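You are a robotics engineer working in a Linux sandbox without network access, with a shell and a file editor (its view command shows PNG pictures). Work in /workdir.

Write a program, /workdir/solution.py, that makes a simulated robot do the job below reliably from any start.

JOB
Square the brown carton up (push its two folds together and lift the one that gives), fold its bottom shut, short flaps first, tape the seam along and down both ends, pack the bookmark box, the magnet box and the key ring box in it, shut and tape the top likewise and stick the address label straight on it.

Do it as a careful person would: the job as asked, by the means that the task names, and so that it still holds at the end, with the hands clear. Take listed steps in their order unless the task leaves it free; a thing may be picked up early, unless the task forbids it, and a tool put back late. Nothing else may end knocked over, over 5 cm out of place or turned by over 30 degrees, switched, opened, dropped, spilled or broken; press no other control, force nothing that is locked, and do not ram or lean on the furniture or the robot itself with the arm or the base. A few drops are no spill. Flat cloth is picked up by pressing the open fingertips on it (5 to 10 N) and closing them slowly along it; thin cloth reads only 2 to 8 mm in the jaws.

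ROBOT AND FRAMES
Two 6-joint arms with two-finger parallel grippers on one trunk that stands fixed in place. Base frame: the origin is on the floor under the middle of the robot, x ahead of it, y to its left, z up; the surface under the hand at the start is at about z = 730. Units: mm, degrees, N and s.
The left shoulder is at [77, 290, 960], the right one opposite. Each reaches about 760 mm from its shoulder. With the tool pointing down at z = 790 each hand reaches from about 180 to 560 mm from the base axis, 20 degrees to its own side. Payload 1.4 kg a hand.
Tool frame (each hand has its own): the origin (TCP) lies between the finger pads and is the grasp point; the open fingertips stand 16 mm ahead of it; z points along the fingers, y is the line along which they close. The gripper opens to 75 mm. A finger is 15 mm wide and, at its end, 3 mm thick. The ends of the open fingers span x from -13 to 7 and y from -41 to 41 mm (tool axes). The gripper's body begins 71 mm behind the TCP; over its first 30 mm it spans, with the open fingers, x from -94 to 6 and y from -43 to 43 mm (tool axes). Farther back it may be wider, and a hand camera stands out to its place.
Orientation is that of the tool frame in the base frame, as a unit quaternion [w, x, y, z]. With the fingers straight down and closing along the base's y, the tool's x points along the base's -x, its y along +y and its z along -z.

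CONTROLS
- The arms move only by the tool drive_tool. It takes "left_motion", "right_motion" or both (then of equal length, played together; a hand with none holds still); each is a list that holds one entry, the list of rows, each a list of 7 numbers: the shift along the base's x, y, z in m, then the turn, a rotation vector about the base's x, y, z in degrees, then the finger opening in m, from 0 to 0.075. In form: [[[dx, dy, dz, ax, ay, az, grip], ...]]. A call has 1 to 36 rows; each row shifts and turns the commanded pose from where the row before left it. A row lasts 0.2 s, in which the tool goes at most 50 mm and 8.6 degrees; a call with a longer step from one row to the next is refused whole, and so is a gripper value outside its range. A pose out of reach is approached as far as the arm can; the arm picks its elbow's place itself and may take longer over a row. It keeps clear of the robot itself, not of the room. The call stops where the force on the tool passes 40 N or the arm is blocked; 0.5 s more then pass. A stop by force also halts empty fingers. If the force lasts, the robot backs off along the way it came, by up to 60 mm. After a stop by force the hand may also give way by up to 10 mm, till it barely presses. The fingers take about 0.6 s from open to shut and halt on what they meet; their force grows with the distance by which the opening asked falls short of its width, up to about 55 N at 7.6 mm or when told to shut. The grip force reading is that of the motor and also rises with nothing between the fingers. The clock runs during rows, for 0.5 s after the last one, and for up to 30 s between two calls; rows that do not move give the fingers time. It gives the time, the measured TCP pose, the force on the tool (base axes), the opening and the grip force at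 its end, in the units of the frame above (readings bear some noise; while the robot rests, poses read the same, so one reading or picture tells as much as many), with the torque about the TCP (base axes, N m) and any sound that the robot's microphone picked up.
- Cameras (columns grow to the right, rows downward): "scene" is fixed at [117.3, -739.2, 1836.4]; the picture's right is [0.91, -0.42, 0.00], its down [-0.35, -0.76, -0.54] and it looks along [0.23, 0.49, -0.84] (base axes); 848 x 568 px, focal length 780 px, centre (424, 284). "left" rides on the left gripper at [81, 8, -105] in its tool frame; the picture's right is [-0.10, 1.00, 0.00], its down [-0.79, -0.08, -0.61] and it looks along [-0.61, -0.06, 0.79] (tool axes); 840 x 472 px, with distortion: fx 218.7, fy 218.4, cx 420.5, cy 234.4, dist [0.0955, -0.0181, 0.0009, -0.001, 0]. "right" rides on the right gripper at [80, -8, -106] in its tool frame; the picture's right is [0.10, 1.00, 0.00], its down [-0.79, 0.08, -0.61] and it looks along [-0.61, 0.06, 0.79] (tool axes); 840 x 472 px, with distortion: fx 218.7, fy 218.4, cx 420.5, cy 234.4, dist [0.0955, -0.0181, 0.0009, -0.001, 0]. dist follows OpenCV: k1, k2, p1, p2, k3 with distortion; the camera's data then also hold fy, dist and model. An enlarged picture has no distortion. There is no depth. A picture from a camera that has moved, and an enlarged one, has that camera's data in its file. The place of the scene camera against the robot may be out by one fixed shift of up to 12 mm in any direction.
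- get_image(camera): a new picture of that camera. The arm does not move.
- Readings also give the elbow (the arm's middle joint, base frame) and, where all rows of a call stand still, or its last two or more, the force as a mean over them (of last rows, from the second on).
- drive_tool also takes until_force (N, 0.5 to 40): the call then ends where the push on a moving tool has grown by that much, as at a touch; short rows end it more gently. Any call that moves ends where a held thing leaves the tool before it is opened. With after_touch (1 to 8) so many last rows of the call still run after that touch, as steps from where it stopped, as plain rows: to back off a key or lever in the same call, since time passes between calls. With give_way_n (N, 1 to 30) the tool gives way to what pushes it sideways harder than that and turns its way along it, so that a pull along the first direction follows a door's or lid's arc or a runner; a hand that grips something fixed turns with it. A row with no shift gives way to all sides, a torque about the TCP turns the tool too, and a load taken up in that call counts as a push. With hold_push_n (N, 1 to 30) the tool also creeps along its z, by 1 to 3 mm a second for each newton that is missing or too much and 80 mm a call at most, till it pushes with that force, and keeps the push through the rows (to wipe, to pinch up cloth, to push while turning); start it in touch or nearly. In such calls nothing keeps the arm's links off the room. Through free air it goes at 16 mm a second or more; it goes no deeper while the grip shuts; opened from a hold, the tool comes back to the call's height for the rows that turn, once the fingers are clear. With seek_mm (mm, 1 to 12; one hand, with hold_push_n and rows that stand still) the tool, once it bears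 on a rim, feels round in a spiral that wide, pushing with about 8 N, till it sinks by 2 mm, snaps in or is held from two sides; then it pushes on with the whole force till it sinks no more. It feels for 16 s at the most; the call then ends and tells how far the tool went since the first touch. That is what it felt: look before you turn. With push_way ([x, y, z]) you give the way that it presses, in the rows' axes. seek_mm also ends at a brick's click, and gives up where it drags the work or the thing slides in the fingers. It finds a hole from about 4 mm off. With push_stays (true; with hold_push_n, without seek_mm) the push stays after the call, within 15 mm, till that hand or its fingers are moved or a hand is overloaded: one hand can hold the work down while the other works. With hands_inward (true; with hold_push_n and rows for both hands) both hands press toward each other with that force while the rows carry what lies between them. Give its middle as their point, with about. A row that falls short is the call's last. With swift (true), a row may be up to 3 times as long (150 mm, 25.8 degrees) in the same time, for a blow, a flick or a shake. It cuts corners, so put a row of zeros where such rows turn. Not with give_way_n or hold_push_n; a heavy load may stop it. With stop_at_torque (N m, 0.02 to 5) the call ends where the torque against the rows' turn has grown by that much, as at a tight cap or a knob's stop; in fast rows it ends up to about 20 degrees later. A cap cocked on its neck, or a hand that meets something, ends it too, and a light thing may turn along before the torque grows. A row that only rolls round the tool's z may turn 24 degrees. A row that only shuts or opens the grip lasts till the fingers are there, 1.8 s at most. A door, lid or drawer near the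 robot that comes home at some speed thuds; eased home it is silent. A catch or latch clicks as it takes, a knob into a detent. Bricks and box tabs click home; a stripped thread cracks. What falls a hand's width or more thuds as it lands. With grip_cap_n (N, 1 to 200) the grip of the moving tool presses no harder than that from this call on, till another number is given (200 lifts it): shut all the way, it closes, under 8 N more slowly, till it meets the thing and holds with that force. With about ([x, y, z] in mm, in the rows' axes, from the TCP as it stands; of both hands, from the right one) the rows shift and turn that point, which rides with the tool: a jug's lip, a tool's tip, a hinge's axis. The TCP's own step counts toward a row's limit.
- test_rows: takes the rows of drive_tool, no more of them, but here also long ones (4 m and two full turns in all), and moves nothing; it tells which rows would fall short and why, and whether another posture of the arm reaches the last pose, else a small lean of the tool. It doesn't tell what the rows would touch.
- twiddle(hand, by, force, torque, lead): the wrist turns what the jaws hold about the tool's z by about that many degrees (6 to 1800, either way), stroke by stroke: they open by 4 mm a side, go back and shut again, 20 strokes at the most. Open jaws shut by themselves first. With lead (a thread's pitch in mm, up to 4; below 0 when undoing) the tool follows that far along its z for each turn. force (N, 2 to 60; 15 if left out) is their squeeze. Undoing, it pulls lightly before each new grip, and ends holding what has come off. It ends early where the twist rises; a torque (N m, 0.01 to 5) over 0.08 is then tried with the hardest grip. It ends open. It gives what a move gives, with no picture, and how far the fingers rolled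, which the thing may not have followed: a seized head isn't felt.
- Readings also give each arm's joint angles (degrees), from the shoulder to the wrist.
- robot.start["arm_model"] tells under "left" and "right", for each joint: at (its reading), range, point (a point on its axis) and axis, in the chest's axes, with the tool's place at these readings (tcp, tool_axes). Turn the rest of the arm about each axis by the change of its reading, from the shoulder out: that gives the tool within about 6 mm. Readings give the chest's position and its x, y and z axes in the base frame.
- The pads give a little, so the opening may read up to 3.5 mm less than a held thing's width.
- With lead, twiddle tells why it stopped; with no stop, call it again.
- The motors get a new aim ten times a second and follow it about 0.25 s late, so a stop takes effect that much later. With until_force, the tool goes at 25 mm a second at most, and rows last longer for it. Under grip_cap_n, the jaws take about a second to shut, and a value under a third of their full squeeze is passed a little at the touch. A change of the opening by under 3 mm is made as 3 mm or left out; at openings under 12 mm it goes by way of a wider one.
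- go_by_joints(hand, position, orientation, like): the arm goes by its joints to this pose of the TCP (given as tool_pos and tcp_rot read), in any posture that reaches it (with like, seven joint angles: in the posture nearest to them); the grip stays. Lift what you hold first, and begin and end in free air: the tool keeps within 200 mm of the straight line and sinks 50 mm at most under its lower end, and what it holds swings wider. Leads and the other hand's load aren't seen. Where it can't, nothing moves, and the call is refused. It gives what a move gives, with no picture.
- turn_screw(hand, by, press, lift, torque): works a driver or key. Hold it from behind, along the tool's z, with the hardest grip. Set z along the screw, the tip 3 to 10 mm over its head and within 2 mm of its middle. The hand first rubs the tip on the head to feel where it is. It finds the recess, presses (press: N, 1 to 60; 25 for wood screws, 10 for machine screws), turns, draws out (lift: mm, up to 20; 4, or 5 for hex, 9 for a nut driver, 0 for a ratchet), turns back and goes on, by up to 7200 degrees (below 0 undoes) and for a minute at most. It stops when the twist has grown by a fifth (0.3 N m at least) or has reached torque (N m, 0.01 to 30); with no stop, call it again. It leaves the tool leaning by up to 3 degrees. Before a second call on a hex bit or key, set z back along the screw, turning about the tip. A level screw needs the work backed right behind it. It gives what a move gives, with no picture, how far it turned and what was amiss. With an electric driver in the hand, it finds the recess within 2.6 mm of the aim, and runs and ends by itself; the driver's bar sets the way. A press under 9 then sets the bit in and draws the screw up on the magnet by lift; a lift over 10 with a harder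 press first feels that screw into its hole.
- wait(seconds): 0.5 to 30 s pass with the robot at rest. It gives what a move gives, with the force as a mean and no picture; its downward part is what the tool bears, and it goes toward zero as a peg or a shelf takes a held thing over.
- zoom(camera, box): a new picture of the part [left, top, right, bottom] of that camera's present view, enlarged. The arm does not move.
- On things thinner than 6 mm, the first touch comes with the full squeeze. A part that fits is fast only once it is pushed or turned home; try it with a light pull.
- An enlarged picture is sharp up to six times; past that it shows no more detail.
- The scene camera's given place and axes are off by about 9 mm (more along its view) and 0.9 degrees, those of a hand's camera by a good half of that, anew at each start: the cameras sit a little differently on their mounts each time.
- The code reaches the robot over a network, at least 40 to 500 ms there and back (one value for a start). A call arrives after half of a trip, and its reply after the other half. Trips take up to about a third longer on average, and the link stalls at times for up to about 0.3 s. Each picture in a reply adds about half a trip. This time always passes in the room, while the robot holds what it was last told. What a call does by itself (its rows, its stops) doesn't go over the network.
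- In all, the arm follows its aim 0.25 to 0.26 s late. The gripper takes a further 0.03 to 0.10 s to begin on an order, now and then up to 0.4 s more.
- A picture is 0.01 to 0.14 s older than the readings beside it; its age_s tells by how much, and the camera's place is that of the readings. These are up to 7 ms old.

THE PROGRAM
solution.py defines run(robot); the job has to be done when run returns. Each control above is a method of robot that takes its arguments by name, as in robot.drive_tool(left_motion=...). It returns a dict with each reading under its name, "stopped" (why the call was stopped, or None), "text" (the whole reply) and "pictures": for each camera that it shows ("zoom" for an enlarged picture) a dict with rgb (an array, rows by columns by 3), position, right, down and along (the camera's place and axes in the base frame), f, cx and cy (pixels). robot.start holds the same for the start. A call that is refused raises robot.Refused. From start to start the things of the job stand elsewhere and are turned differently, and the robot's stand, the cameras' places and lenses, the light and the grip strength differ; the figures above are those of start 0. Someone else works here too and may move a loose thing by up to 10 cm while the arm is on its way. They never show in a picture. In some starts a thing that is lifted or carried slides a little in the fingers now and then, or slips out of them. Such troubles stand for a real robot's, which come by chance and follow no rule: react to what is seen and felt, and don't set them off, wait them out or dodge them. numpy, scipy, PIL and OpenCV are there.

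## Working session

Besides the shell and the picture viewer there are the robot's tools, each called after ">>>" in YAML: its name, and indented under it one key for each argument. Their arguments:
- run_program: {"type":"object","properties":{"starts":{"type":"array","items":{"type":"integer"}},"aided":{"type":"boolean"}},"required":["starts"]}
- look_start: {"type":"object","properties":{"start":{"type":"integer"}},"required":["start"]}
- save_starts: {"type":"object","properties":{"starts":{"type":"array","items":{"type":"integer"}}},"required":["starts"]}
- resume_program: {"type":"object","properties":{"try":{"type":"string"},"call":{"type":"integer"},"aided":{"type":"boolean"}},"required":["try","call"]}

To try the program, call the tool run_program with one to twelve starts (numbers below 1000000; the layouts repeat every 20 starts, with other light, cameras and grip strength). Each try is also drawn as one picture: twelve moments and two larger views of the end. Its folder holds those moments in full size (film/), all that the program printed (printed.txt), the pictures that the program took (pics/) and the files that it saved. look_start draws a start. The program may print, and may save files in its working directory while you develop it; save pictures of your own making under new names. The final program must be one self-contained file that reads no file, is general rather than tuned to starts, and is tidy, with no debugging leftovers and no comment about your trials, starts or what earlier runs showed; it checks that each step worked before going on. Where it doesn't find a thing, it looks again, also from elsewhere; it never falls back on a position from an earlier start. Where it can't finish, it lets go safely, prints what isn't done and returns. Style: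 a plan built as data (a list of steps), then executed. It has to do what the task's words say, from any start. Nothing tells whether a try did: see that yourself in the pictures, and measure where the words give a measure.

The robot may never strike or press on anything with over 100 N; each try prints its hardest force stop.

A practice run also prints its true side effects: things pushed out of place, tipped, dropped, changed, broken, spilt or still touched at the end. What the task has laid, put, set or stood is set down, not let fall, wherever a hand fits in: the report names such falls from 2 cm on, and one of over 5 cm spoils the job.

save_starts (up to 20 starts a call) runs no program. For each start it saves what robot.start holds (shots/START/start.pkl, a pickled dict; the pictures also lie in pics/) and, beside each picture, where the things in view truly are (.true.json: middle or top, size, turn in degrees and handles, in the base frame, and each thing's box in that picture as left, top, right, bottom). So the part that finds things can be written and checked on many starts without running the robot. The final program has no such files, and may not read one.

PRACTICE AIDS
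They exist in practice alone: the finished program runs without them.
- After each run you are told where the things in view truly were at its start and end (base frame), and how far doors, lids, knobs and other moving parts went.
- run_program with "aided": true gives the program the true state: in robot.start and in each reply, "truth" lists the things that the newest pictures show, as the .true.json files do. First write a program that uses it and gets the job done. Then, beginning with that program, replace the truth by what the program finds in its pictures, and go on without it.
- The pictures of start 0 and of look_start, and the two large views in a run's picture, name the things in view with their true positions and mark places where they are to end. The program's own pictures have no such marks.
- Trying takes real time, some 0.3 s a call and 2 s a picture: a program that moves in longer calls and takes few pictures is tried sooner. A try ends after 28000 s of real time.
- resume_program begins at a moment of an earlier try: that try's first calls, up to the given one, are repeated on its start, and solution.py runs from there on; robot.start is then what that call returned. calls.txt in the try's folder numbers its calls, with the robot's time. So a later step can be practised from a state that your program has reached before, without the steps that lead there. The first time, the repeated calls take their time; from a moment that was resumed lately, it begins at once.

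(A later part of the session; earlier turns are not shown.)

>>> run_program:
  starts: [10]
  aided: true

```text
start 10: the program ran to its end; ended at 40 s after 39 calls; force stops 0; side effects: none; picture: runs/003_start10/film.png
truly, at the start (base frame, mm): brown carton middle [400.0, -120.0, 732.0], turned -90.0 degrees; bookmark box middle [436.0, 136.0, 742.0], turned 145.0 degrees; brown carton inside top [355.0, -120.0, 813.0], turned -90.0 degrees; magnet box middle [589.0, -16.0, 746.0], turned -102.0 degrees; key ring box middle [295.0, 158.0, 744.0], turned -82.0 degrees; address label middle [575.0, 120.0, 805.0], turned -90.0 degrees; brown carton left bottom flap middle [313.0, -90.0, 738.0], turned to 0.0 degrees (shut 90.0, open 0.0); brown carton front bottom flap middle [309.0, -120.0, 732.0], turned to 0.0 degrees (shut 90.0, open 0.0); brown carton back bottom flap middle [309.0, -280.0, 741.0], turned to 0.0 degrees (shut 90.0, open 0.0); brown carton left wall middle [400.0, -90.0, 738.0], turned to 2.0 degrees (shut 90.0, open 0.0); chipboard gift tag middle [290.0, 640.0, 761.0], turned -7.0 degrees; brown carton right bottom flap middle [313.0, -310.0, 735.0], turned to -0.0 degrees (shut 90.0, open 0.0); brown carton back wall middle [400.0, -280.0, 741.0], turned to 178.0 degrees (shut 90.0, open 0.0); brown carton right wall middle [400.0, -310.0, 735.0], turned to 2.0 degrees (shut 90.0, open 0.0); chipboard gift tag middle [120.0, 640.0, 761.0], turned 6.0 degrees; brown carton left top flap middle [487.0, -90.0, 738.0], turned to 0.0 degrees (shut 90.0, open 0.0)
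truly, at the end (base frame, mm): brown carton middle [400.0, -120.0, 732.0], turned -90.0 degrees; bookmark box middle [436.0, 136.0, 742.0], turned 145.0 degrees; brown carton inside top [355.0, -120.0, 814.0], turned -90.0 degrees; magnet box middle [589.0, -16.0, 746.0], turned -102.0 degrees; key ring box middle [295.0, 158.0, 744.0], turned -82.0 degrees; address label middle [575.0, 120.0, 805.0], turned -90.0 degrees; brown carton front bottom flap middle [309.0, -120.0, 732.0], turned to -0.0 degrees (shut 90.0, open 0.0); brown carton left bottom flap middle [313.0, -90.0, 738.0], turned to 0.4 degrees (shut 90.0, open 0.0); brown carton back bottom flap middle [309.0, -280.0, 741.0], turned to 0.0 degrees (shut 90.0, open 0.0); brown carton left wall middle [400.0, -90.0, 738.0], turned to 2.0 degrees (shut 90.0, open 0.0); brown carton right bottom flap middle [313.0, -310.0, 735.0], turned to -0.0 degrees (shut 90.0, open 0.0); brown carton back wall middle [400.0, -280.0, 741.0], turned to 178.0 degrees (shut 90.0, open 0.0); brown carton right wall middle [400.0, -310.0, 735.0], turned to 2.0 degrees (shut 90.0, open 0.0); brown carton left top flap middle [487.0, -90.0, 738.0], turned to 0.0 degrees (shut 90.0, open 0.0); brown carton front top flap middle [491.0, -120.0, 732.0], turned to 0.0 degrees (shut 90.0, open 0.0); brown carton back top flap middle [491.0, -280.0, 741.0], turned to 0.0 degrees (shut 90.0, open 0.0)
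truly, parts that move: brown carton left bottom flap turns from 90 (shut) to 0 (open) degrees: 0 at the start, 0 to 0.6 on the way, 0.4 at the end; brown carton front bottom flap turns from 90 (shut) to 0 (open) degrees: 0 at the start, 0 to 0 on the way, -0 at the end; brown carton back bottom flap turns from 90 (shut) to 0 (open) degrees: 0 at the start, 0 to 0 on the way, 0 at the end; brown carton left wall turns from 90 (shut) to 0 (open) degrees: 2 at the start, 2 to 2 on the way, 2 at the end; brown carton right bottom flap turns from 90 (shut) to 0 (open) degrees: -0 at the start, -0 to -0 on the way, -0 at the end; brown carton back wall turns from 90 (shut) to 0 (open) degrees: 178 at the start, 178 to 178 on the way, 178 at the end; brown carton right wall turns from 90 (shut) to 0 (open) degrees: 2 at the start, 2 to 2 on the way, 2 at the end; brown carton left top flap turns from 90 (shut) to 0 (open) degrees: 0 at the start, 0 to 0 on the way, 0 at the end
59.9]
chest axes: [[1.0, 0.0, 0.0], [0.0, 1.0, 0.0], [0.0, 0.0, 1.0]]
stopped in row 11 (right hand): the force on the tool changed by as much as was asked; the commanded pose now lies on the row's line, as far along as the tool got
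still 26.4 None [270.5, 453.2, 996.9] [290.7, -164.5, 758.0] [-0.002, -0.001, 1.0, 0.002] [1.0, 0.9, 2.6] [] True
still 27.5 None [270.5, 453.2, 996.9] [290.7, -164.5, 758.0] [-0.002, -0.001, 1.0, 0.002] [1.2, 0.7, 1.7] [] True
still 28.5 None [270.5, 453.2, 996.9] [290.7, -164.5, 758.0] [-0.002, -0.001, 1.0, 0.002] [1.8, 0.5, 1.3] [] True
press 29.4 None [270.5, 453.2, 996.9] [290.5, -164.6, 757.2] [-0.003, -0.001, 1.0, 0.001] [-0.7, -0.7, 9.6] [] True
press 30.2 None [270.5, 453.2, 996.9] [290.5, -164.9, 756.8] [-0.004, 0.0, 1.0, 0.001] [-0.7, -0.4, 17.7] [] True
press 31.1 None [270.5, 453.2, 996.9] [289.9, -164.6, 756.5] [-0.008, -0.002, 1.0, 0.003] [0.5, -2.0, 29.3] [] True
press 31.9 None [270.5, 453.2, 996.9] [288.0, -165.6, 754.3] [-0.012, -0.002, 1.0, 0.001] [0.7, -1.7, 29.6] [] True
rel 32.7 None [270.5, 453.2, 996.9] [289.2, -164.4, 756.5] [-0.009, -0.002, 1.0, 0.003] [0.6, -2.8, 27.9] [] True
rel 33.6 None [270.5, 453.2, 996.9] [290.2, -164.3, 756.7] [-0.007, -0.002, 1.0, 0.004] [2.3, 0.2, 21.3] [] True
rel 34.4 None [270.5, 453.2, 996.9] [290.4, -163.9, 757.2] [-0.005, -0.002, 1.0, 0.004] [1.1, -1.7, 10.3] [] True
rel 35.3 None [270.5, 453.2, 996.9] [290.6, -163.9, 758.1] [-0.003, -0.002, 1.0, 0.005] [1.4, 0.3, 2.1] [] True
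rel 36.1 None [270.5, 453.2, 996.9] [291.0, -163.9, 760.2] [-0.003, -0.003, 1.0, 0.005] [0.2, -0.7, -1.3] [] True
rel 37.0 None [270.5, 453.2, 996.9] [291.1, -163.3, 763.0] [-0.003, -0.003, 1.0, 0.005] [1.3, -0.5, -1.0] [] True
up 38.6 None [270.5, 453.2, 996.9] [291.2, -164.4, 863.2] [-0.003, -0.003, 1.0, 0.005] [0.1, -0.1, -0.8] [] True
right hand would fall short: row 1 (row 1: joint 4 at its end (1 is at the shoulder); short by 282.0 mm and 0.0 degrees; no clear posture reaches the last pose from here)
dict_keys(['stopped', 'text', 'taken', 'truth', 'pictures']) taken
dict_keys(['stopped', 'text', 'time_s', 'left_tool_pos', 'left_tcp_rot', 'left_contact_force', 'left_mean force', 'left_torque', 'left_finger_gap', 'left_finger_force', 'left_joint angles', 'left_elbow', 'right_tool_pos', 'right_tcp_rot', 'right_contact_force', 'right_mean force', 'right_torque', 'right_finger_gap', 'right_finger_force', 'right_joint angles', 'right_elbow', 'chest position', 'chest axes', 'truth', 'pictures'])
```

```bash
cd /workdir; cat $(ls -d runs/* | tail -1)/printed.txt | cut -c1-250; ls $(ls -d runs/* | tail -1)/pics | wc -l
```

```text
start 0.0 None [270.5, 453.1, 996.9] [289.4, -164.4, 1000.8] [-0.004, -0.003, 1.0, 0.001] [-1.2, -0.6, -0.2] ['scene', 'right', 'left'] True
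still 1.0 None [270.5, 453.2, 996.9] [289.4, -164.4, 1000.8] [-0.004, -0.003, 1.0, 0.001] [-0.3, -0.2, 0.5] [] True
still 2.1 None [270.5, 453.2, 996.9] [289.4, -164.4, 1000.8] [-0.004, -0.003, 1.0, 0.001] [-0.2, -0.9, -0.1] [] True
still 3.2 None [270.5, 453.2, 996.9] [289.4, -164.4, 1000.8] [-0.004, -0.003, 1.0, 0.001] [-0.9, 0.5, -0.8] [] True
time_s: 3.2
left_tool_pos: [270.5, 453.2, 996.9]
left_tcp_rot: [-0.001, -0.002, 1.0, 0.005]
left_contact_force: [0.1, -0.2, -0.3]
left_mean force: [-0.11, 0.22, -0.31]
left_torque: [-0.02, -0.02, -0.01]
left_finger_gap: 74.9
left_finger_force: 0.1
left_joint angles: [-30.8, 5.3, 0.0, 95.2, 79.2, 90.5, -30.6]
left_elbow: [98.0, 323.0, 1223.1]
right_tool_pos: [289.4, -164.4, 1000.8]
right_tcp_rot: [-0.004, -0.003, 1.0, 0.001]
right_contact_force: [-0.9, 0.5, -0.8]
right_mean force: [-0.27, 0.13, -0.33]
right_torque: [0.02, 0.02, 0.01]
right_finger_gap: 74.9
right_finger_force: 0.0
right_joint angles: [26.3, 7.6, 0.0, 91.7, 80.9, 89.7, 26.0]
right_elbow: [109.2, -276.0, 1222.0]
right joints allow a turn about the tool's z of: [90.0, -150.0]
chest position: [-0.0, -0.1, 959.9]
chest axes: [[1.0, 0.0, 0.0], [0.0, 1.0, 0.0], [0.0, 0.0, 1.0]]
fwd 4.2 None [270.5, 453.2, 996.9] [338.3, -165.3, 981.5] [-0.005, 0.0, 1.0, 0.0] [-1.5, 0.0, -0.3] [] True
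fwd 5.3 None [270.5, 453.2, 996.9] [387.5, -164.6, 961.4] [-0.006, 0.0, 1.0, -0.001] [-2.0, -0.8, -0.5] [] True
fwd 6.4 None [270.5, 453.2, 996.9] [439.3, -163.4, 940.6] [-0.003, 0.0, 1.0, 0.001] [-2.1, -0.1, -0.5] [] True
fwd 7.5 None [270.5, 453.2, 996.9] [480.1, -164.3, 924.0] [0.002, 0.003, 1.0, 0.0] [-2.7, -1.3, -1.2] [] True
still 8.5 None [270.5, 453.2, 996.9] [480.2, -164.2, 924.0] [0.003, 0.003, 1.0, 0.001] [-2.5, -1.0, -0.7] [] True
still 9.6 None [270.5, 453.2, 996.9] [480.2, -164.2, 924.0] [0.003, 0.003, 1.0, 0.001] [-2.7, -0.3, -0.8] [] True
still 10.6 None [270.5, 453.2, 996.9] [480.2, -164.2, 924.0] [0.003, 0.003, 1.0, 0.001] [-2.9, -1.3, -0.3] [] True
back 11.7 None [270.5, 453.2, 996.9] [429.7, -165.7, 942.6] [-0.002, -0.004, 1.0, 0.001] [1.6, 0.8, 0.4] [] True
back 12.7 None [270.5, 453.2, 996.9] [379.8, -164.9, 961.5] [-0.002, -0.004, 1.0, 0.001] [2.3, 1.0, 0.4] [] True
back 13.7 None [270.5, 453.2, 996.9] [331.3, -164.6, 982.3] [0.002, -0.004, 1.0, 0.003] [0.2, 0.0, 1.1] [] True
back 14.8 None [270.5, 453.2, 996.9] [281.4, -163.9, 1003.0] [0.001, -0.004, 1.0, 0.003] [1.7, 0.4, 0.3] [] True
small 15.6 None [270.5, 453.2, 996.9] [281.8, -164.0, 1003.5] [0.0, -0.003, 1.0, 0.003] [1.0, 0.7, 0.9] [] True
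small 16.5 None [270.5, 453.2, 996.9] [283.0, -164.0, 1003.3] [0.0, -0.002, 1.0, 0.003] [-0.9, -0.4, -1.0] [] True
small 17.3 None [270.5, 453.2, 996.9] [284.9, -164.4, 1003.2] [0.0, -0.001, 1.0, 0.003] [-1.2, -0.2, -0.7] [] True
small 18.2 None [270.5, 453.2, 996.9] [287.1, -164.4, 1003.4] [0.0, -0.001, 1.0, 0.003] [-1.8, -0.3, -0.8] [] True
small 19.0 None [270.5, 453.2, 996.9] [289.0, -164.1, 1003.5] [0.001, -0.001, 1.0, 0.003] [-1.1, 0.4, -0.3] [] True
small 19.9 None [270.5, 453.2, 996.9] [292.0, -164.1, 1003.2] [0.001, -0.001, 1.0, 0.003] [-1.1, 0.3, -1.2] [] True
down 22.5 None [270.5, 453.2, 996.9] [291.2, -164.8, 805.3] [-0.001, 0.001, 1.0, 0.003] [-0.2, -0.3, 0.6] [] True
touch 25.4 stopped in row 11 (right hand): the force on the tool changed by as much as was asked; the commanded pose now lies on the row's line, as far along as the tool got [270.5, 453.2, 996.9] [290.7, -164.5, 758.0] [-0.002, -0.001, 1.0, 0.002] [1
time_s: 25.4
left_tool_pos: [270.5, 453.2, 996.9]
left_tcp_rot: [-0.001, -0.002, 1.0, 0.005]
left_contact_force: [-0.5, 0.3, -1.0]
left_torque: [0.03, -0.02, 0.0]
left_finger_gap: 74.9
left_finger_force: 0.2
left_joint angles: [-30.8, 5.3, 0.0, 95.2, 79.2, 90.5, -30.6]
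left_elbow: [98.0, 323.0, 1223.1]
right_tool_pos: [290.7, -164.5, 758.0]
right_tcp_rot: [-0.002, -0.001, 1.0, 0.002]
right_contact_force: [1.2, 0.0, 3.0]
right_torque: [-0.03, 0.02, 0.01]
right_finger_gap: 0.0
right_finger_force: 44.6
right_joint angles: [26.2, 28.4, 0.0, 125.6, 26.0, 89.7, 26.0]
right_elbow: [191.2, -236.1, 1192.1]
right joints allow a turn about the tool's z of: [90.0, -150.0]
chest position: [-0.0, -0.1, 959.9]
chest axes: [[1.0, 0.0, 0.0], [0.0, 1.0, 0.0], [0.0, 0.0, 1.0]]
stopped in row 11 (right hand): the force on the tool changed by as much as was asked; the commanded pose now lies on the row's line, as far along as the tool got
still 26.4 None [270.5, 453.2, 996.9] [290.7, -164.5, 758.0] [-0.002, -0.001, 1.0, 0.002] [1.0, 0.9, 2.6] [] True
still 27.5 None [270.5, 453.2, 996.9] [290.7, -164.5, 758.0] [-0.002, -0.001, 1.0, 0.002] [1.2, 0.7, 1.7] [] True
still 28.5 None [270.5, 453.2, 996.9] [290.7, -164.5, 758.0] [-0.002, -0.001, 1.0, 0.002] [1.8, 0.5, 1.3] [] True
press 29.4 None [270.5, 453.2, 996.9] [290.5, -164.6, 757.2] [-0.003, -0.001, 1.0, 0.001] [-0.7, -0.7, 9.6] [] True
press 30.2 None [270.5, 453.2, 996.9] [290.5, -164.9, 756.8] [-0.004, 0.0, 1.0, 0.001] [-0.7, -0.4, 17.7] [] True
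press 31.1 None [270.5, 453.2, 996.9] [289.9, -164.6, 756.5] [-0.008, -0.002, 1.0, 0.003] [0.5, -2.0, 29.3] [] True
press 31.9 None [270.5, 453.2, 996.9] [288.0, -165.6, 754.3] [-0.012, -0.002, 1.0, 0.001] [0.7, -1.7, 29.6] [] True
rel 32.7 None [270.5, 453.2, 996.9] [289.2, -164.4, 756.5] [-0.009, -0.002, 1.0, 0.003] [0.6, -2.8, 27.9] [] True
rel 33.6 None [270.5, 453.2, 996.9] [290.2, -164.3, 756.7] [-0.007, -0.002, 1.0, 0.004] [2.3, 0.2, 21.3] [] True
rel 34.4 None [270.5, 453.2, 996.9] [290.4, -163.9, 757.2] [-0.005, -0.002, 1.0, 0.004] [1.1, -1.7, 10.3] [] True
rel 35.3 None [270.5, 453.2, 996.9] [290.6, -163.9, 758.1] [-0.003, -0.002, 1.0, 0.005] [1.4, 0.3, 2.1] [] True
rel 36.1 None [270.5, 453.2, 996.9] [291.0, -163.9, 760.2] [-0.003, -0.003, 1.0, 0.005] [0.2, -0.7, -1.3] [] True
rel 37.0 None [270.5, 453.2, 996.9] [291.1, -163.3, 763.0] [-0.003, -0.003, 1.0, 0.005] [1.3, -0.5, -1.0] [] True
up 38.6 None [270.5, 453.2, 996.9] [291.2, -164.4, 863.2] [-0.003, -0.003, 1.0, 0.005] [0.1, -0.1, -0.8] [] True
right hand would fall short: row 1 (row 1: joint 4 at its end (1 is at the shoulder); short by 282.0 mm and 0.0 degrees; no clear posture reaches the last pose from here)
dict_keys(['stopped', 'text', 'taken', 'truth', 'pictures']) taken
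dict_keys(['stopped', 'text', 'time_s', 'left_tool_pos', 'left_tcp_rot', 'left_contact_force', 'left_mean force', 'left_torque', 'left_finger_gap', 'left_finger_force', 'left_joint angles', 'left_elbow', 'right_tool_pos', 'right_tcp_rot', 'right_cont
8
```

```bash
cd /workdir/dev; cat > lib.py <<'EOF'
import cv2, pickle
H=('left','right')
def rotvec(R): return np.degrees(Rot.from_matrix(R).as_rotvec())
def V(*a): return np.array(a,float)
class Bot:
    def __init__(s,robot):
        s.rb=robot; s.r=robot.start
        if 'left_tool_pos' not in s.r: s.r=robot.wait(seconds=0.5)
        s.cmd={h:s.pose(h) for h in H}
        s.g={h:(s.r[h+'_finger_gap'] if s.r[h+'_finger_force']<5 else 0) for h in H}
        s.truth={}; s.note(robot.start); s.n=0
    def note(s,r):
        for t in r.get('truth',[]): s.truth[t['name'].replace('brown carton ','')]=t
    def pose(s,h): return np.array(s.r[h+'_tool_pos']),quat2R(s.r[h+'_tcp_rot'])
    def force(s,h): return np.array(s.r[h+'_contact_force'])
    def sync(s,h): s.cmd[h]=s.pose(h)
    def go(s,*steps,v=25,w=7,tag=None,**kw):
        """each step: dict(left=(p,R,g), right=..., n=rows); None keeps"""
        hands=[h for h in H if any(h in st for st in steps)]
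        cur={h:(s.cmd[h][0],s.cmd[h][1],s.g[h]) for h in hands}
        seq={h:[] for h in hands}
        for st in steps:
            tgt={}; n=st.get('n',1)
            for h in hands:
                t=tuple(st.get(h,()))+(None,)*3
                tgt[h]=tuple(c if x is None else x for c,x in zip(cur[h],t[:3]))
                n=max(n,int(np.ceil(np.linalg.norm(tgt[h][0]-cur[h][0])/st.get('v',v)-1e-6)),int(np.ceil(np.linalg.norm(rotvec(tgt[h][1]@cur[h][1].T))/w-1e-6)))
            for h in hands:
                dr=rotvec(tgt[h][1]@cur[h][1].T)
                for i in range(1,n+1):
                    seq[h].append((cur[h][0]+(np.asarray(tgt[h][0])-cur[h][0])*i/n,rv(dr*i/n)@cur[h][1],tgt[h][2]))
                cur[h]=(np.asarray(tgt[h][0],float),tgt[h][1],tgt[h][2])
        N=len(seq[hands[0]])
        for h in hands:
            bad=[(i,ik(h,p,R)) for i,(p,R,g) in enumerate(seq[h]) if ik(h,p,R)[1]<0]
            if bad: print('  !! unreachable',tag,h,len(bad),bad[-1],seq[h][bad[-1][0]][0])
        for a in range(0,N,36):
            args={}
            for h in hands:
                rows=[]; p0,R0=s.cmd[h]
                for p,R,g in seq[h][a:a+36]:
                    rows.append([*((p-p0)/1000).tolist(),*rotvec(R@R0.T).tolist(),float(np.clip(g,0,75))/1000]); p0,R0=p,R
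                args[h+'_motion']=[rows]; s.cmd[h]=(p0,R0); s.g[h]=g
            s.r=s.rb.drive_tool(**args,**kw); s.note(s.r); s.n+=1
            extra=[l for l in s.r['text'].split('\n') if not l.startswith(('left_','right_','time_s','chest','left joints','right joints'))]
            if extra: print('  >>',tag,s.n,' | '.join(extra)[:260])
            if s.r['stopped'] or any('short' in l for l in extra):
                for h in hands: s.sync(h)
                if s.r['stopped']: break
        if tag: s.show(tag,hands)
        return s.r['stopped']
    def joints(s,h,p,R,**kw):
        s.r=s.rb.go_by_joints(hand=h,position=list(map(float,p)),orientation=list(map(float,R2quat(R))),**kw); s.note(s.r); s.n+=1; s.sync(h)
    def show(s,tag,hands=H):
        print(f'#{s.n} {tag} t={s.r["time_s"]:.0f}',*[f'{h[0].upper()}{s.pose(h)[0]} F{s.force(h)} g{s.r[h+"_finger_gap"]:.0f}' for h in hands],s.angles())
    def angles(s):
        T=s.truth; o=''
        f=lambda n:(f'{T[n]["now"]:.0f}' if n in T else '?')
        if 'inside' in T: o+=f'in{T["inside"]["top"]} y{T["inside"]["yaw"]:.0f} '
        o+='w'+f('left wall')
        for e in('bottom','top'): o+=' '+e[0]+':'+','.join(f(f'{a} {e} flap') for a in('left','right','front','back'))
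        return o
    def look(s,cam='scene',box=None):
        r=s.rb.get_image(camera=cam) if box is None else s.rb.zoom(camera=cam,box=[int(b) for b in box]); s.note(r); s.n+=1
        return r['pictures'][cam if box is None else 'zoom']
    def zoom_at(s,p,size,cam='scene'):
        c=s.rb.start['pictures']['scene'] if 'scene' in s.rb.start['pictures'] else s.look()
        d=np.asarray(p)-c['position']; z=d@c['along']; u=c['cx']+c['f']*(d@c['right'])/z; v=c['cy']+c['f']*(d@c['down'])/z; r=min(c['f']*size/z/2,283)
        u=np.clip(u,1.49*r,848-1.49*r); v=np.clip(v,r,568-r)
        return s.look('scene',[u-1.49*r,v-r,u+1.49*r,v+r])
    def wait(s,t):
        s.r=s.rb.wait(seconds=t); s.note(s.r); s.n+=1
def tool(az,tilt=0,roll=0):
    """fingers down, leaning by tilt toward heading az; at roll 0 the camera is behind"""
    return Rz(az)@Ry(-tilt)@DOWN@Rz(roll)
EOF
cat > mk <<'EOF'
#!/bin/bash
cd /workdir/dev; (sed '/^if __name__/,$d' kin.py; cat lib.py; cat "$@") > ../solution.py; python3 -m py_compile ../solution.py
EOF
cat > mont.py <<'EOF'
#!/usr/bin/env python3
"""mont.py [run] [film|pics] [cols] [scale] [idx...] -> w/a.png"""
import sys,glob,os
from PIL import Image,ImageDraw
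a=sys.argv[1:]
run=sorted(glob.glob('/workdir/runs/*'),key=os.path.getmtime)[-1] if not a or a[0]=='-' else glob.glob(f'/workdir/runs/{a[0]}*')[0]
sub=a[1] if len(a)>1 else 'pics'; cols=int(a[2]) if len(a)>2 else 3; sc=float(a[3]) if len(a)>3 else .6
fs=sorted(glob.glob(f'{run}/{sub}/*.png'))
if sub=='pics': fs=[f for f in fs if not os.path.basename(f).startswith('000')]
if len(a)>4:
    sel=[]
    for x in a[4:]:
        if ':' in x: sel+=fs[slice(*[int(y) if y else None for y in x.split(':')])]
        else: sel.append(fs[int(x)])
    fs=sel
W,Hh=int(848*sc),int(568*sc)
im=Image.new('RGB',(W*cols,Hh*((len(fs)+cols-1)//cols)))
for i,f in enumerate(fs):
    b=Image.open(f).convert('RGB'); k=min(W/b.width,Hh/b.height); b=b.resize((int(b.width*k),int(b.height*k)),Image.LANCZOS).point(lambda v:255*(v/255)**.8)
    ImageDraw.Draw(b).text((3,3),os.path.basename(f),fill=(255,255,0)); im.paste(b,((i%cols)*W,(i//cols)*Hh))
im.save('/workdir/w/a.png'); print(run,len(fs),im.size)
EOF
chmod +x mk mont.py
cat > t2.py <<'EOF'
def run(robot):
    b=Bot(robot); c=robot.start['pictures']['scene']
    p=V(400,-270,1000); ray=unit(p-c['position'])
    for name,R in [('y',frame(np.cross(ray,c['down']),np.cross(ray,np.cross(ray,c['down']))*1)),('x',frame(-c['down'],-ray)),('-x',frame(-c['down'],ray))]:
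        best=None
        for roll in range(0,360,10):
            for flip in ([0,180] if name=='y' else [0]):
                R2=rv(ray*roll)@R@Rz(flip); m=ik('right',p,R2)[1]
                if best is None or m>best[0]: best=(m,R2)
        print(name,best[0])
        if best[0]<3: continue
        b.joints('right',p,best[1])
        for g in (75,0):
            b.go(dict(right=(None,None,g)))
            b.zoom_at(p-40*best[1][:,2]-20*best[1][:,0],190); print(b.pose('right')[0],b.r['right_tcp_rot'])
            if name=='y': b.look('right')
EOF
./mk t2.py
```

```text
(no output)
```

>>> run_program:
  starts: [10]

```text
start 10: the program ran to its end; ended at 13 s after 17 calls; force stops 0; side effects: none; picture: runs/004_start10/film.png
truly, at the start (base frame, mm): brown carton middle [400.0, -120.0, 732.0], turned -90.0 degrees; bookmark box middle [436.0, 136.0, 742.0], turned 145.0 degrees; brown carton inside top [355.0, -120.0, 813.0], turned -90.0 degrees; magnet box middle [589.0, -16.0, 746.0], turned -102.0 degrees; key ring box middle [295.0, 158.0, 744.0], turned -82.0 degrees; address label middle [575.0, 120.0, 805.0], turned -90.0 degrees; brown carton left bottom flap middle [313.0, -90.0, 738.0], turned to 0.0 degrees (shut 90.0, open 0.0); brown carton front bottom flap middle [309.0, -120.0, 732.0], turned to 0.0 degrees (shut 90.0, open 0.0); brown carton back bottom flap middle [309.0, -280.0, 741.0], turned to 0.0 degrees (shut 90.0, open 0.0); brown carton left wall middle [400.0, -90.0, 738.0], turned to 2.0 degrees (shut 90.0, open 0.0); chipboard gift tag middle [290.0, 640.0, 761.0], turned -7.0 degrees; brown carton right bottom flap middle [313.0, -310.0, 735.0], turned to -0.0 degrees (shut 90.0, open 0.0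); brown carton back wall middle [400.0, -280.0, 741.0], turned to 178.0 degrees (shut 90.0, open 0.0); brown carton right wall middle [400.0, -310.0, 735.0], turned to 2.0 degrees (shut 90.0, open 0.0); chipboard gift tag middle [120.0, 640.0, 761.0], turned 6.0 degrees; brown carton left top flap middle [487.0, -90.0, 738.0], turned to 0.0 degrees (shut 90.0, open 0.0)
truly, at the end (base frame, mm): brown carton middle [400.0, -120.0, 732.0], turned -90.0 degrees; bookmark box middle [436.0, 136.0, 742.0], turned 145.0 degrees; brown carton inside top [355.0, -120.0, 813.0], turned -90.0 degrees; magnet box middle [589.0, -16.0, 746.0], turned -102.0 degrees; key ring box middle [295.0, 158.0, 744.0], turned -82.0 degrees; address label middle [575.0, 120.0, 805.0], turned -90.0 degrees; brown carton back wall middle [400.0, -280.0, 741.0], turned to 178.0 degrees (shut 90.0, open 0.0); brown carton right wall middle [400.0, -310.0, 735.0], turned to 2.0 degrees (shut 90.0, open 0.0); brown carton back bottom flap middle [309.0, -280.0, 741.0], turned to 0.0 degrees (shut 90.0, open 0.0); brown carton right bottom flap middle [313.0, -310.0, 735.0], turned to -0.0 degrees (shut 90.0, open 0.0); brown carton back top flap middle [491.0, -280.0, 741.0], turned to 0.0 degrees (shut 90.0, open 0.0); chipboard gift tag middle [290.0, 640.0, 761.0], turned -7.0 degrees; brown carton right top flap middle [487.0, -310.0, 735.0], turned to -0.0 degrees (shut 90.0, open 0.0); brown carton front bottom flap middle [309.0, -120.0, 732.0], turned to 0.0 degrees (shut 90.0, open 0.0); brown carton left wall middle [400.0, -90.0, 738.0], turned to 2.0 degrees (shut 90.0, open 0.0); brown carton left bottom flap middle [313.0, -90.0, 738.0], turned to 0.0 degrees (shut 90.0, open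 0.0)
truly, parts that move: brown carton left bottom flap turns from 90 (shut) to 0 (open) degrees: 0 at the start, 0 to 0 on the way, 0 at the end; brown carton front bottom flap turns from 90 (shut) to 0 (open) degrees: 0 at the start, 0 to 0 on the way, 0 at the end; brown carton back bottom flap turns from 90 (shut) to 0 (open) degrees: 0 at the start, 0 to 0 on the way, 0 at the end; brown carton left wall turns from 90 (shut) to 0 (open) degrees: 2 at the start, 2 to 2 on the way, 2 at the end; brown carton right bottom flap turns from 90 (shut) to 0 (open) degrees: -0 at the start, -0 to -0 on the way, -0 at the end; brown carton back wall turns from 90 (shut) to 0 (open) degrees: 178 at the start, 178 to 178 on the way, 178 at the end; brown carton right wall turns from 90 (shut) to 0 (open) degrees: 2 at the start, 2 to 2 on the way, 2 at the end; brown carton left top flap turns from 90 (shut) to 0 (open) degrees: 0 at the start, 0 to 0 on the way, 0 at the end
y 17.745353490615486
[ 399.5 -270.2  999.3] [0.33, 0.09, 0.814, -0.468]
[ 399.7 -269.4  999.4] [0.331, 0.09, 0.814, -0.468]
x 20.605733811636128
[ 400.1 -270.2 1000.5] [-0.074, -0.528, 0.642, -0.552]
[ 400.2 -270.4 1000.4] [-0.074, -0.527, 0.642, -0.552]
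-x 16.387426647023403
[ 399.9 -270.6  999.1] [0.652, 0.53, 0.542, 0.009]
[ 400.2 -269.3 1000.3] [0.652, 0.531, 0.542, 0.012]
```

```bash
cd /workdir; dev/mont.py - pics 2 0.9
```

```text
/workdir/runs/004_start10 8 (1526, 2044)
```

View /workdir/w/a.png

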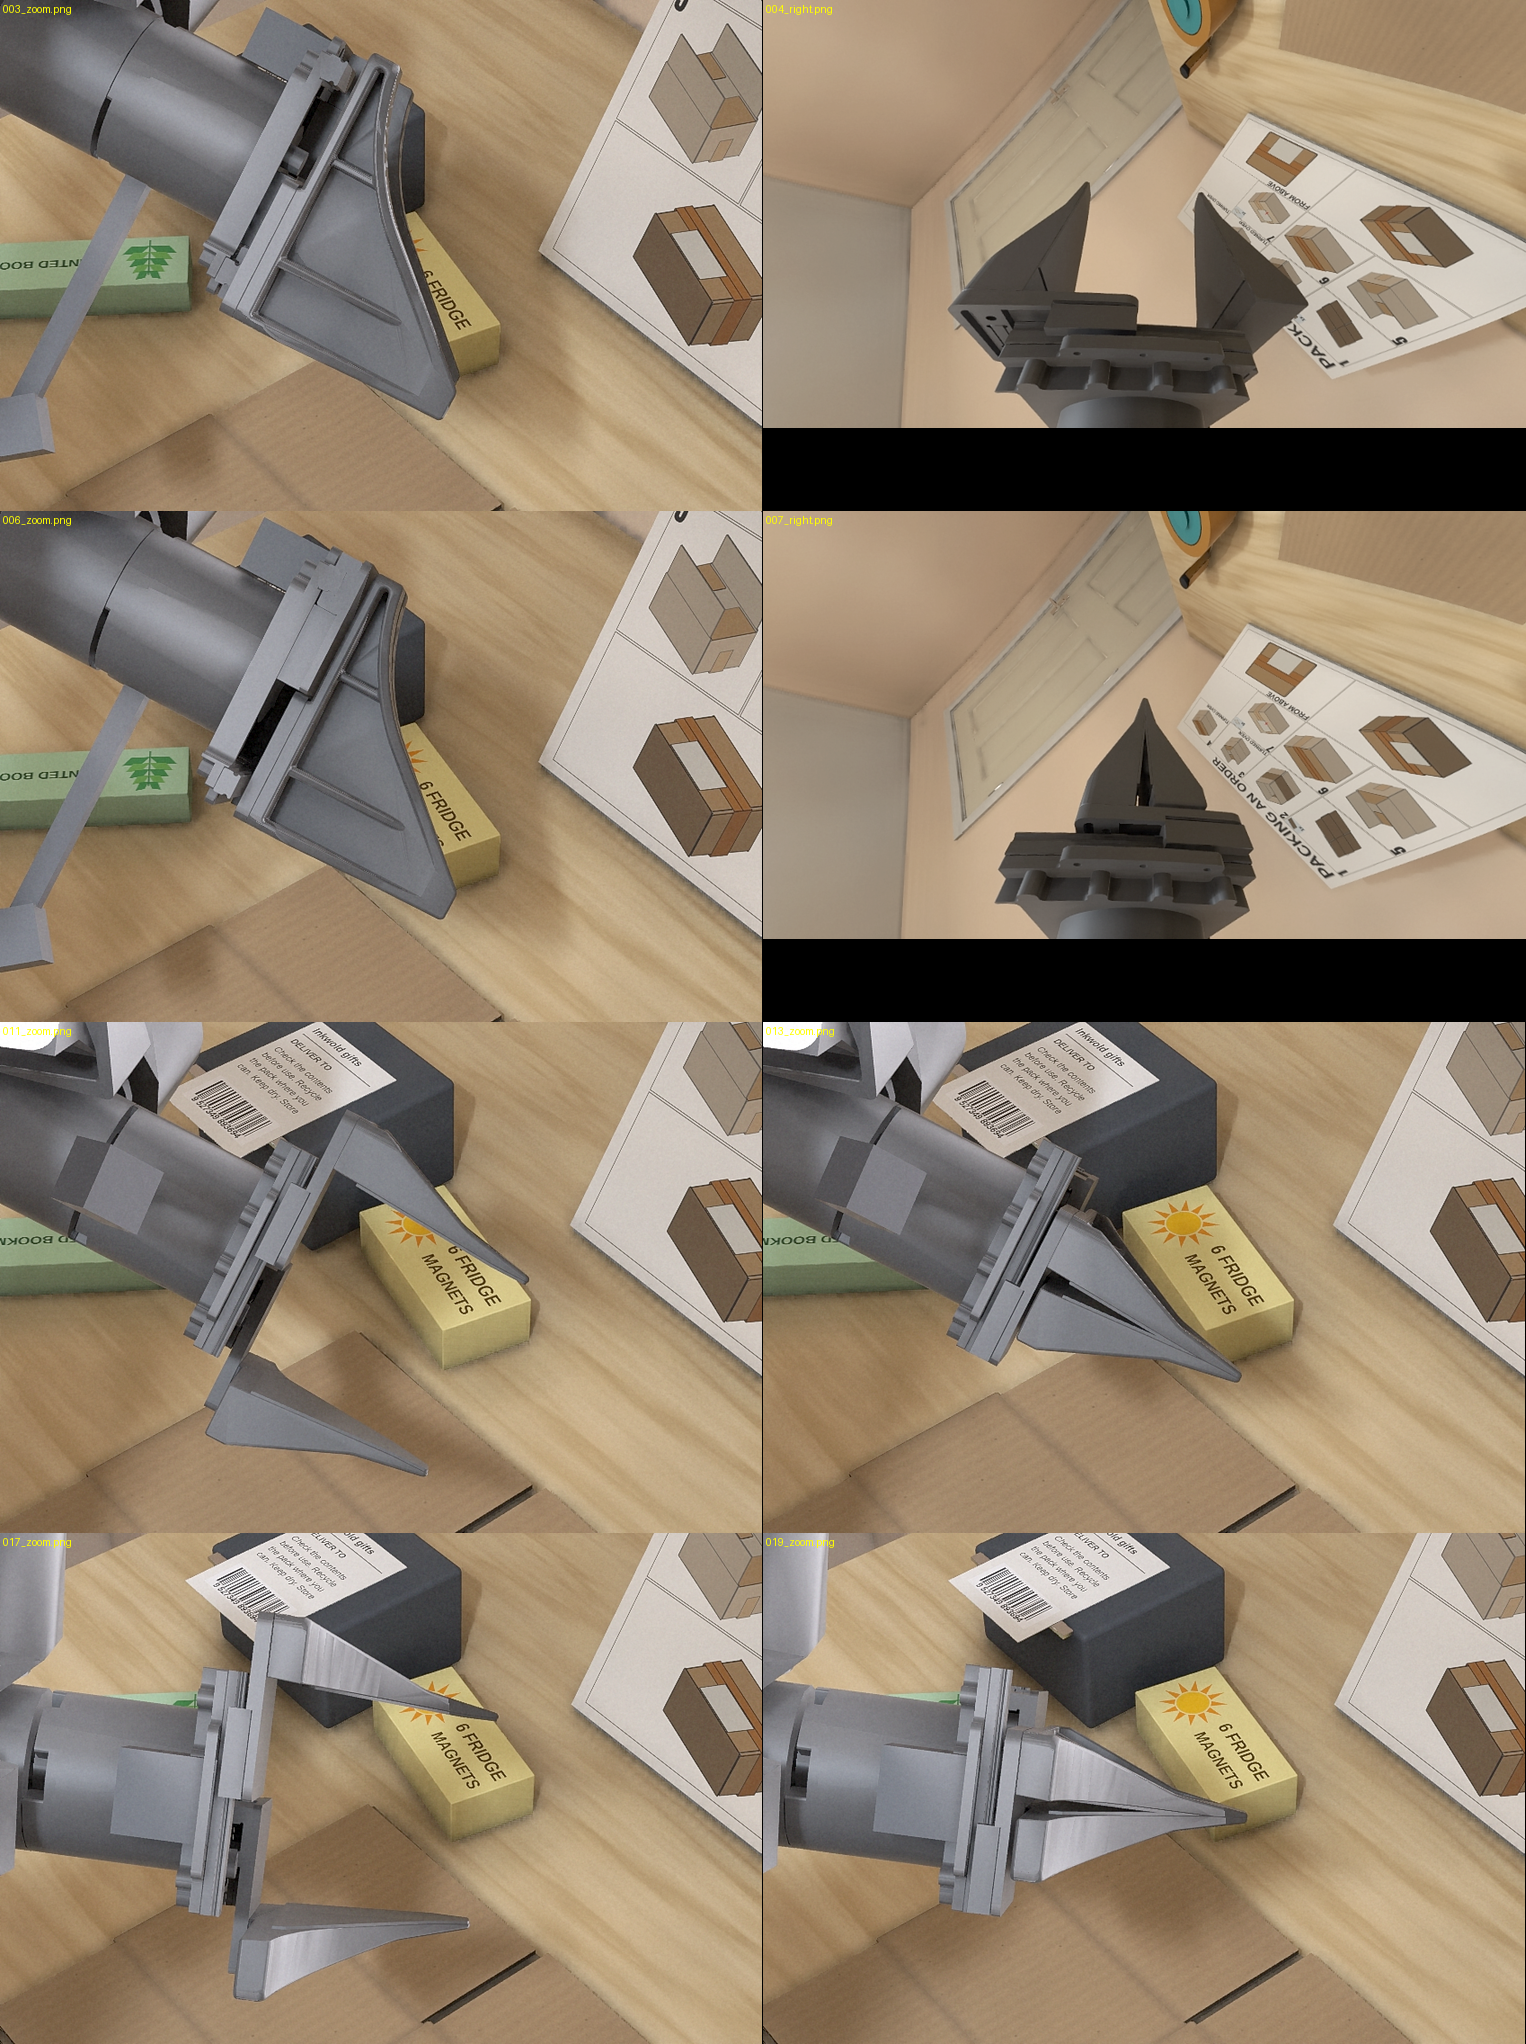

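```bash
cd /workdir/dev; cat > t3.py <<'EOF'
def run(robot):
    b=Bot(robot); b.look('left');b.look('right')
    RL=tool(-90,30); RR=tool(90,15,180)
    tip=V(3,0,16)
    A=V(400,-10,730); C=V(400,-390,730)
    pl=A+[0,22,0]-RL@tip; pr=C+[0,-15,0]-RR@tip
    b.go(dict(left=(pl+[0,0,150],RL,60),right=(pr+[0,0,150],RR,60)),dict(left=(pl+[0,0,15],),right=(pr+[0,0,15],)),tag='over')
    for h in H:
        b.go({h:(b.cmd[h][0]+[0,0,-30],)},v=4,until_force=4,tag='touch')
        b.go({h:(b.cmd[h][0]+[0,0,1.5],)})
    b.go(dict(left=(b.cmd['left'][0]+[0,-18,0],)),v=4,tag='left in')
    b.go(dict(right=(b.cmd['right'][0]+[0,40,0],)),v=2,until_force=6,tag='right in')
    b.look()
    p0=b.cmd['right'][0]
    for th in (5,10,15,25,40,60,80,95,110):
        t=np.radians(th); 
        b.go(dict(right=(p0+[0,160*(1-np.cos(t))+3,160*np.sin(t)],tool(90,15-min(25,max(0,th-50)*.5),180))),v=6,tag=f'th{th}')
        if th in (15,60,110): b.look()
    b.go(dict(right=(b.cmd['right'][0]+[0,-120,30],)),v=10,tag='release')
    b.look()
    b.wait(3); b.show('w'); b.wait(10); b.show('w')
EOF
./mk t3.py
```

```text
(no output)
```

>>> run_program:
  starts: [10]
  aided: true

```text
start 10: the program ran to its end; ended at 53 s after 26 calls; force stops 0; side effects: none; picture: runs/005_start10/film.png
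truly, at the start (base frame, mm): brown carton middle [400.0, -120.0, 732.0], turned -90.0 degrees; bookmark box middle [436.0, 136.0, 742.0], turned 145.0 degrees; brown carton inside top [355.0, -120.0, 813.0], turned -90.0 degrees; magnet box middle [589.0, -16.0, 746.0], turned -102.0 degrees; key ring box middle [295.0, 158.0, 744.0], turned -82.0 degrees; address label middle [575.0, 120.0, 805.0], turned -90.0 degrees; brown carton left bottom flap middle [313.0, -90.0, 738.0], turned to 0.0 degrees (shut 90.0, open 0.0); brown carton front bottom flap middle [309.0, -120.0, 732.0], turned to 0.0 degrees (shut 90.0, open 0.0); brown carton back bottom flap middle [309.0, -280.0, 741.0], turned to 0.0 degrees (shut 90.0, open 0.0); brown carton left wall middle [400.0, -90.0, 738.0], turned to 2.0 degrees (shut 90.0, open 0.0); chipboard gift tag middle [290.0, 640.0, 761.0], turned -7.0 degrees; brown carton right bottom flap middle [313.0, -310.0, 735.0], turned to -0.0 degrees (shut 90.0, open 0.0); brown carton back wall middle [400.0, -280.0, 741.0], turned to 178.0 degrees (shut 90.0, open 0.0); brown carton right wall middle [400.0, -310.0, 735.0], turned to 2.0 degrees (shut 90.0, open 0.0); chipboard gift tag middle [120.0, 640.0, 761.0], turned 6.0 degrees; brown carton left top flap middle [487.0, -90.0, 738.0], turned to 0.0 degrees (shut 90.0, open 0.0)
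truly, at the end (base frame, mm): brown carton middle [400.0, -120.0, 732.0], turned -90.0 degrees; bookmark box middle [436.0, 136.0, 742.0], turned 145.0 degrees; brown carton inside top [355.0, -120.0, 813.0], turned -90.0 degrees; magnet box middle [589.0, -16.0, 746.0], turned -102.0 degrees; key ring box middle [295.0, 158.0, 744.0], turned -82.0 degrees; address label middle [575.0, 120.0, 805.0], turned -90.0 degrees; brown carton left wall middle [400.0, -90.0, 738.0], turned to 2.0 degrees (shut 90.0, open 0.0); brown carton left top flap middle [488.0, -90.0, 738.0], turned to 0.0 degrees (shut 90.0, open 0.0); brown carton left bottom flap middle [313.0, -90.0, 738.0], turned to 0.0 degrees (shut 90.0, open 0.0); brown carton front top flap middle [491.0, -120.0, 732.0], turned to 0.0 degrees (shut 90.0, open 0.0); brown carton front bottom flap middle [309.0, -120.0, 732.0], turned to 0.0 degrees (shut 90.0, open 0.0); brown carton back wall middle [400.0, -280.0, 741.0], turned to 178.0 degrees (shut 90.0, open 0.0); brown carton right wall middle [400.0, -310.0, 735.0], turned to 2.0 degrees (shut 90.0, open 0.0); brown carton back bottom flap middle [309.0, -280.0, 741.0], turned to 0.0 degrees (shut 90.0, open 0.0); brown carton back top flap middle [491.0, -280.0, 741.0], turned to 0.0 degrees (shut 90.0, open 0.0); brown carton right bottom flap middle [313.0, -310.0, 735.0], turned to -0.0 degrees (shut 90.0, open 0.0)
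truly, parts that move: brown carton left bottom flap turns from 90 (shut) to 0 (open) degrees: 0 at the start, 0 to 0 on the way, 0 at the end; brown carton front bottom flap turns from 90 (shut) to 0 (open) degrees: 0 at the start, 0 to 0 on the way, 0 at the end; brown carton back bottom flap turns from 90 (shut) to 0 (open) degrees: 0 at the start, 0 to 0 on the way, 0 at the end; brown carton left wall turns from 90 (shut) to 0 (open) degrees: 2 at the start, 2 to 2 on the way, 2 at the end; brown carton right bottom flap turns from 90 (shut) to 0 (open) degrees: -0 at the start, -0 to -0 on the way, -0 at the end; brown carton back wall turns from 90 (shut) to 0 (open) degrees: 178 at the start, 178 to 178 on the way, 178 at the end; brown carton right wall turns from 90 (shut) to 0 (open) degrees: 2 at the start, 2 to 2 on the way, 2 at the end; brown carton left top flap turns from 90 (shut) to 0 (open) degrees: 0 at the start, 0 to 0 on the way, 0 at the end
#3 over t=6 L[400.   18.4 763.5] F[-0.1  0.7  0.6] g60 R[ 398.9 -411.3  762.6] F[-1.6  0.8  3.3] g60 in[355.0, -120.0, 813.0] y-90 w2 b:0,-0,0,0 t:0,-0,?,0
  >> touch 4 stopped in row 6 (left hand): the force on the tool changed by as much as was asked; the commanded pose now lies on the row's line, as far along as the tool got
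#4 touch t=8 L[399.3  18.  748.3] F[-0.9  1.6  0.5] g60 in[355.0, -120.0, 813.0] y-90 w2 b:0,-0,0,0 t:0,-0,?,0
  >> touch 6 stopped in row 3 (right hand): the force on the tool changed by as much as was asked; the commanded pose now lies on the row's line, as far along as the tool got
#6 touch t=10 R[ 398.4 -407.7  762.1] F[0.5 0.6 0.7] g60 in[355.0, -120.0, 813.0] y-90 w2 b:0,-0,0,0 t:0,-0,?,0
#8 left in t=12 L[400.1   0.5 749.9] F[-1.7  0.4  0.6] g60 in[355.0, -120.0, 813.0] y-90 w2 b:0,-0,0,0 t:0,-0,0,0
#9 right in t=17 R[ 397.4 -370.8  762.9] F[ 1.5 -1.3 -1.7] g60 in[355.0, -120.0, 813.0] y-90 w2 b:0,-0,0,0 t:0,-0,0,0
#11 th5 t=18 R[ 399.2 -366.7  776.4] F[ 1.3 -0.5 -0.9] g60 in[355.0, -120.0, 813.0] y-90 w2 b:0,-0,0,0 t:0,-0,0,0
#12 th10 t=20 R[ 398.3 -365.1  789.9] F[ 0.3 -0.2 -0.3] g60 in[355.0, -120.0, 813.0] y-90 w2 b:0,-0,0,0 t:0,-0,0,0
#13 th15 t=21 R[ 399.3 -362.7  803.4] F[ 0.7 -1.2 -0.5] g60 in[355.0, -120.0, 813.0] y-90 w2 b:0,-0,0,0 t:0,-0,0,0
#15 th25 t=23 R[ 398.6 -352.9  829.6] F[ 1.4 -1.3  0.1] g60 in[355.0, -120.0, 813.0] y-90 w2 b:0,-0,0,0 t:0,-0,0,0
#16 th40 t=25 R[ 398.6 -331.1  864.6] F[ 0.6 -0.4 -0.7] g60 in[355.0, -120.0, 813.0] y-90 w2 b:0,-0,0,0 t:0,-0,0,0
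#17 th60 t=28 R[ 399.2 -287.5  900.5] F[ 1.2  0.3 -1.5] g60 in[355.0, -120.0, 813.0] y-90 w2 b:0,-0,0,0 t:0,-0,0,0
#19 th80 t=30 R[ 399.1 -235.1  920.7] F[ 0.3  0.5 -0.1] g60 in[355.0, -120.0, 813.0] y-90 w2 b:0,-0,0,0 t:0,-0,0,0
#20 th95 t=32 R[ 398.5 -193.3  923. ] F[-0.8 -0.8  0.2] g60 in[355.0, -120.0, 813.0] y-90 w2 b:0,-0,0,0 t:0,-0,0,0
#21 th110 t=34 R[ 398.  -152.4  914.1] F[-0.2 -0.5  0.4] g60 in[355.0, -120.0, 813.0] y-90 w2 b:0,-0,0,0 t:0,-0,0,0
#23 release t=38 R[ 399.  -270.9  942.4] F[1.9 0.3 0.5] g60 in[355.0, -120.0, 813.0] y-90 w2 b:0,-0,0,0 t:0,-0,0,0
#25 w t=42 L[400.2   0.5 750. ] F[-1.1  1.4  0.7] g60 R[ 399.  -270.9  942.3] F[0.5 0.2 0.4] g60 in[355.0, -120.0, 813.0] y-90 w2 b:0,-0,0,0 t:0,-0,0,0
#26 w t=52 L[400.2   0.5 750. ] F[-1.2  1.   1.1] g60 R[ 399.  -270.9  942.3] F[0.6 0.4 0. ] g60 in[355.0, -120.0, 813.0] y-90 w2 b:0,-0,0,0 t:0,-0,0,0
```

```bash
cd /workdir; dev/mont.py - pics 2 0.7 2:; cat $(ls -td runs/* | head -1)/printed.txt | cut -c1-200 | head -24
```

```text
/workdir/runs/005_start10 5 (1186, 1191)
#3 over t=6 L[400.   18.4 763.5] F[-0.1  0.7  0.6] g60 R[ 398.9 -411.3  762.6] F[-1.6  0.8  3.3] g60 in[355.0, -120.0, 813.0] y-90 w2 b:0,-0,0,0 t:0,-0,?,0
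  >> touch 4 stopped in row 6 (left hand): the force on the tool changed by as much as was asked; the commanded pose now lies on the row's line, as far along as the tool got
#4 touch t=8 L[399.3  18.  748.3] F[-0.9  1.6  0.5] g60 in[355.0, -120.0, 813.0] y-90 w2 b:0,-0,0,0 t:0,-0,?,0
  >> touch 6 stopped in row 3 (right hand): the force on the tool changed by as much as was asked; the commanded pose now lies on the row's line, as far along as the tool got
#6 touch t=10 R[ 398.4 -407.7  762.1] F[0.5 0.6 0.7] g60 in[355.0, -120.0, 813.0] y-90 w2 b:0,-0,0,0 t:0,-0,?,0
#8 left in t=12 L[400.1   0.5 749.9] F[-1.7  0.4  0.6] g60 in[355.0, -120.0, 813.0] y-90 w2 b:0,-0,0,0 t:0,-0,0,0
#9 right in t=17 R[ 397.4 -370.8  762.9] F[ 1.5 -1.3 -1.7] g60 in[355.0, -120.0, 813.0] y-90 w2 b:0,-0,0,0 t:0,-0,0,0
#11 th5 t=18 R[ 399.2 -366.7  776.4] F[ 1.3 -0.5 -0.9] g60 in[355.0, -120.0, 813.0] y-90 w2 b:0,-0,0,0 t:0,-0,0,0
#12 th10 t=20 R[ 398.3 -365.1  789.9] F[ 0.3 -0.2 -0.3] g60 in[355.0, -120.0, 813.0] y-90 w2 b:0,-0,0,0 t:0,-0,0,0
#13 th15 t=21 R[ 399.3 -362.7  803.4] F[ 0.7 -1.2 -0.5] g60 in[355.0, -120.0, 813.0] y-90 w2 b:0,-0,0,0 t:0,-0,0,0
#15 th25 t=23 R[ 398.6 -352.9  829.6] F[ 1.4 -1.3  0.1] g60 in[355.0, -120.0, 813.0] y-90 w2 b:0,-0,0,0 t:0,-0,0,0
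#16 th40 t=25 R[ 398.6 -331.1  864.6] F[ 0.6 -0.4 -0.7] g60 in[355.0, -120.0, 813.0] y-90 w2 b:0,-0,0,0 t:0,-0,0,0
#17 th60 t=28 R[ 399.2 -287.5  900.5] F[ 1.2  0.3 -1.5] g60 in[355.0, -120.0, 813.0] y-90 w2 b:0,-0,0,0 t:0,-0,0,0
#19 th80 t=30 R[ 399.1 -235.1  920.7] F[ 0.3  0.5 -0.1] g60 in[355.0, -120.0, 813.0] y-90 w2 b:0,-0,0,0 t:0,-0,0,0
#20 th95 t=32 R[ 398.5 -193.3  923. ] F[-0.8 -0.8  0.2] g60 in[355.0, -120.0, 813.0] y-90 w2 b:0,-0,0,0 t:0,-0,0,0
#21 th110 t=34 R[ 398.  -152.4  914.1] F[-0.2 -0.5  0.4] g60 in[355.0, -120.0, 813.0] y-90 w2 b:0,-0,0,0 t:0,-0,0,0
#23 release t=38 R[ 399.  -270.9  942.4] F[1.9 0.3 0.5] g60 in[355.0, -120.0, 813.0] y-90 w2 b:0,-0,0,0 t:0,-0,0,0
#25 w t=42 L[400.2   0.5 750. ] F[-1.1  1.4  0.7] g60 R[ 399.  -270.9  942.3] F[0.5 0.2 0.4] g60 in[355.0, -120.0, 813.0] y-90 w2 b:0,-0,0,0 t:0,-0,0,0
#26 w t=52 L[400.2   0.5 750. ] F[-1.2  1.   1.1] g60 R[ 399.  -270.9  942.3] F[0.6 0.4 0. ] g60 in[355.0, -120.0, 813.0] y-90 w2 b:0,-0,0,0 t:0,-0,0,0
```

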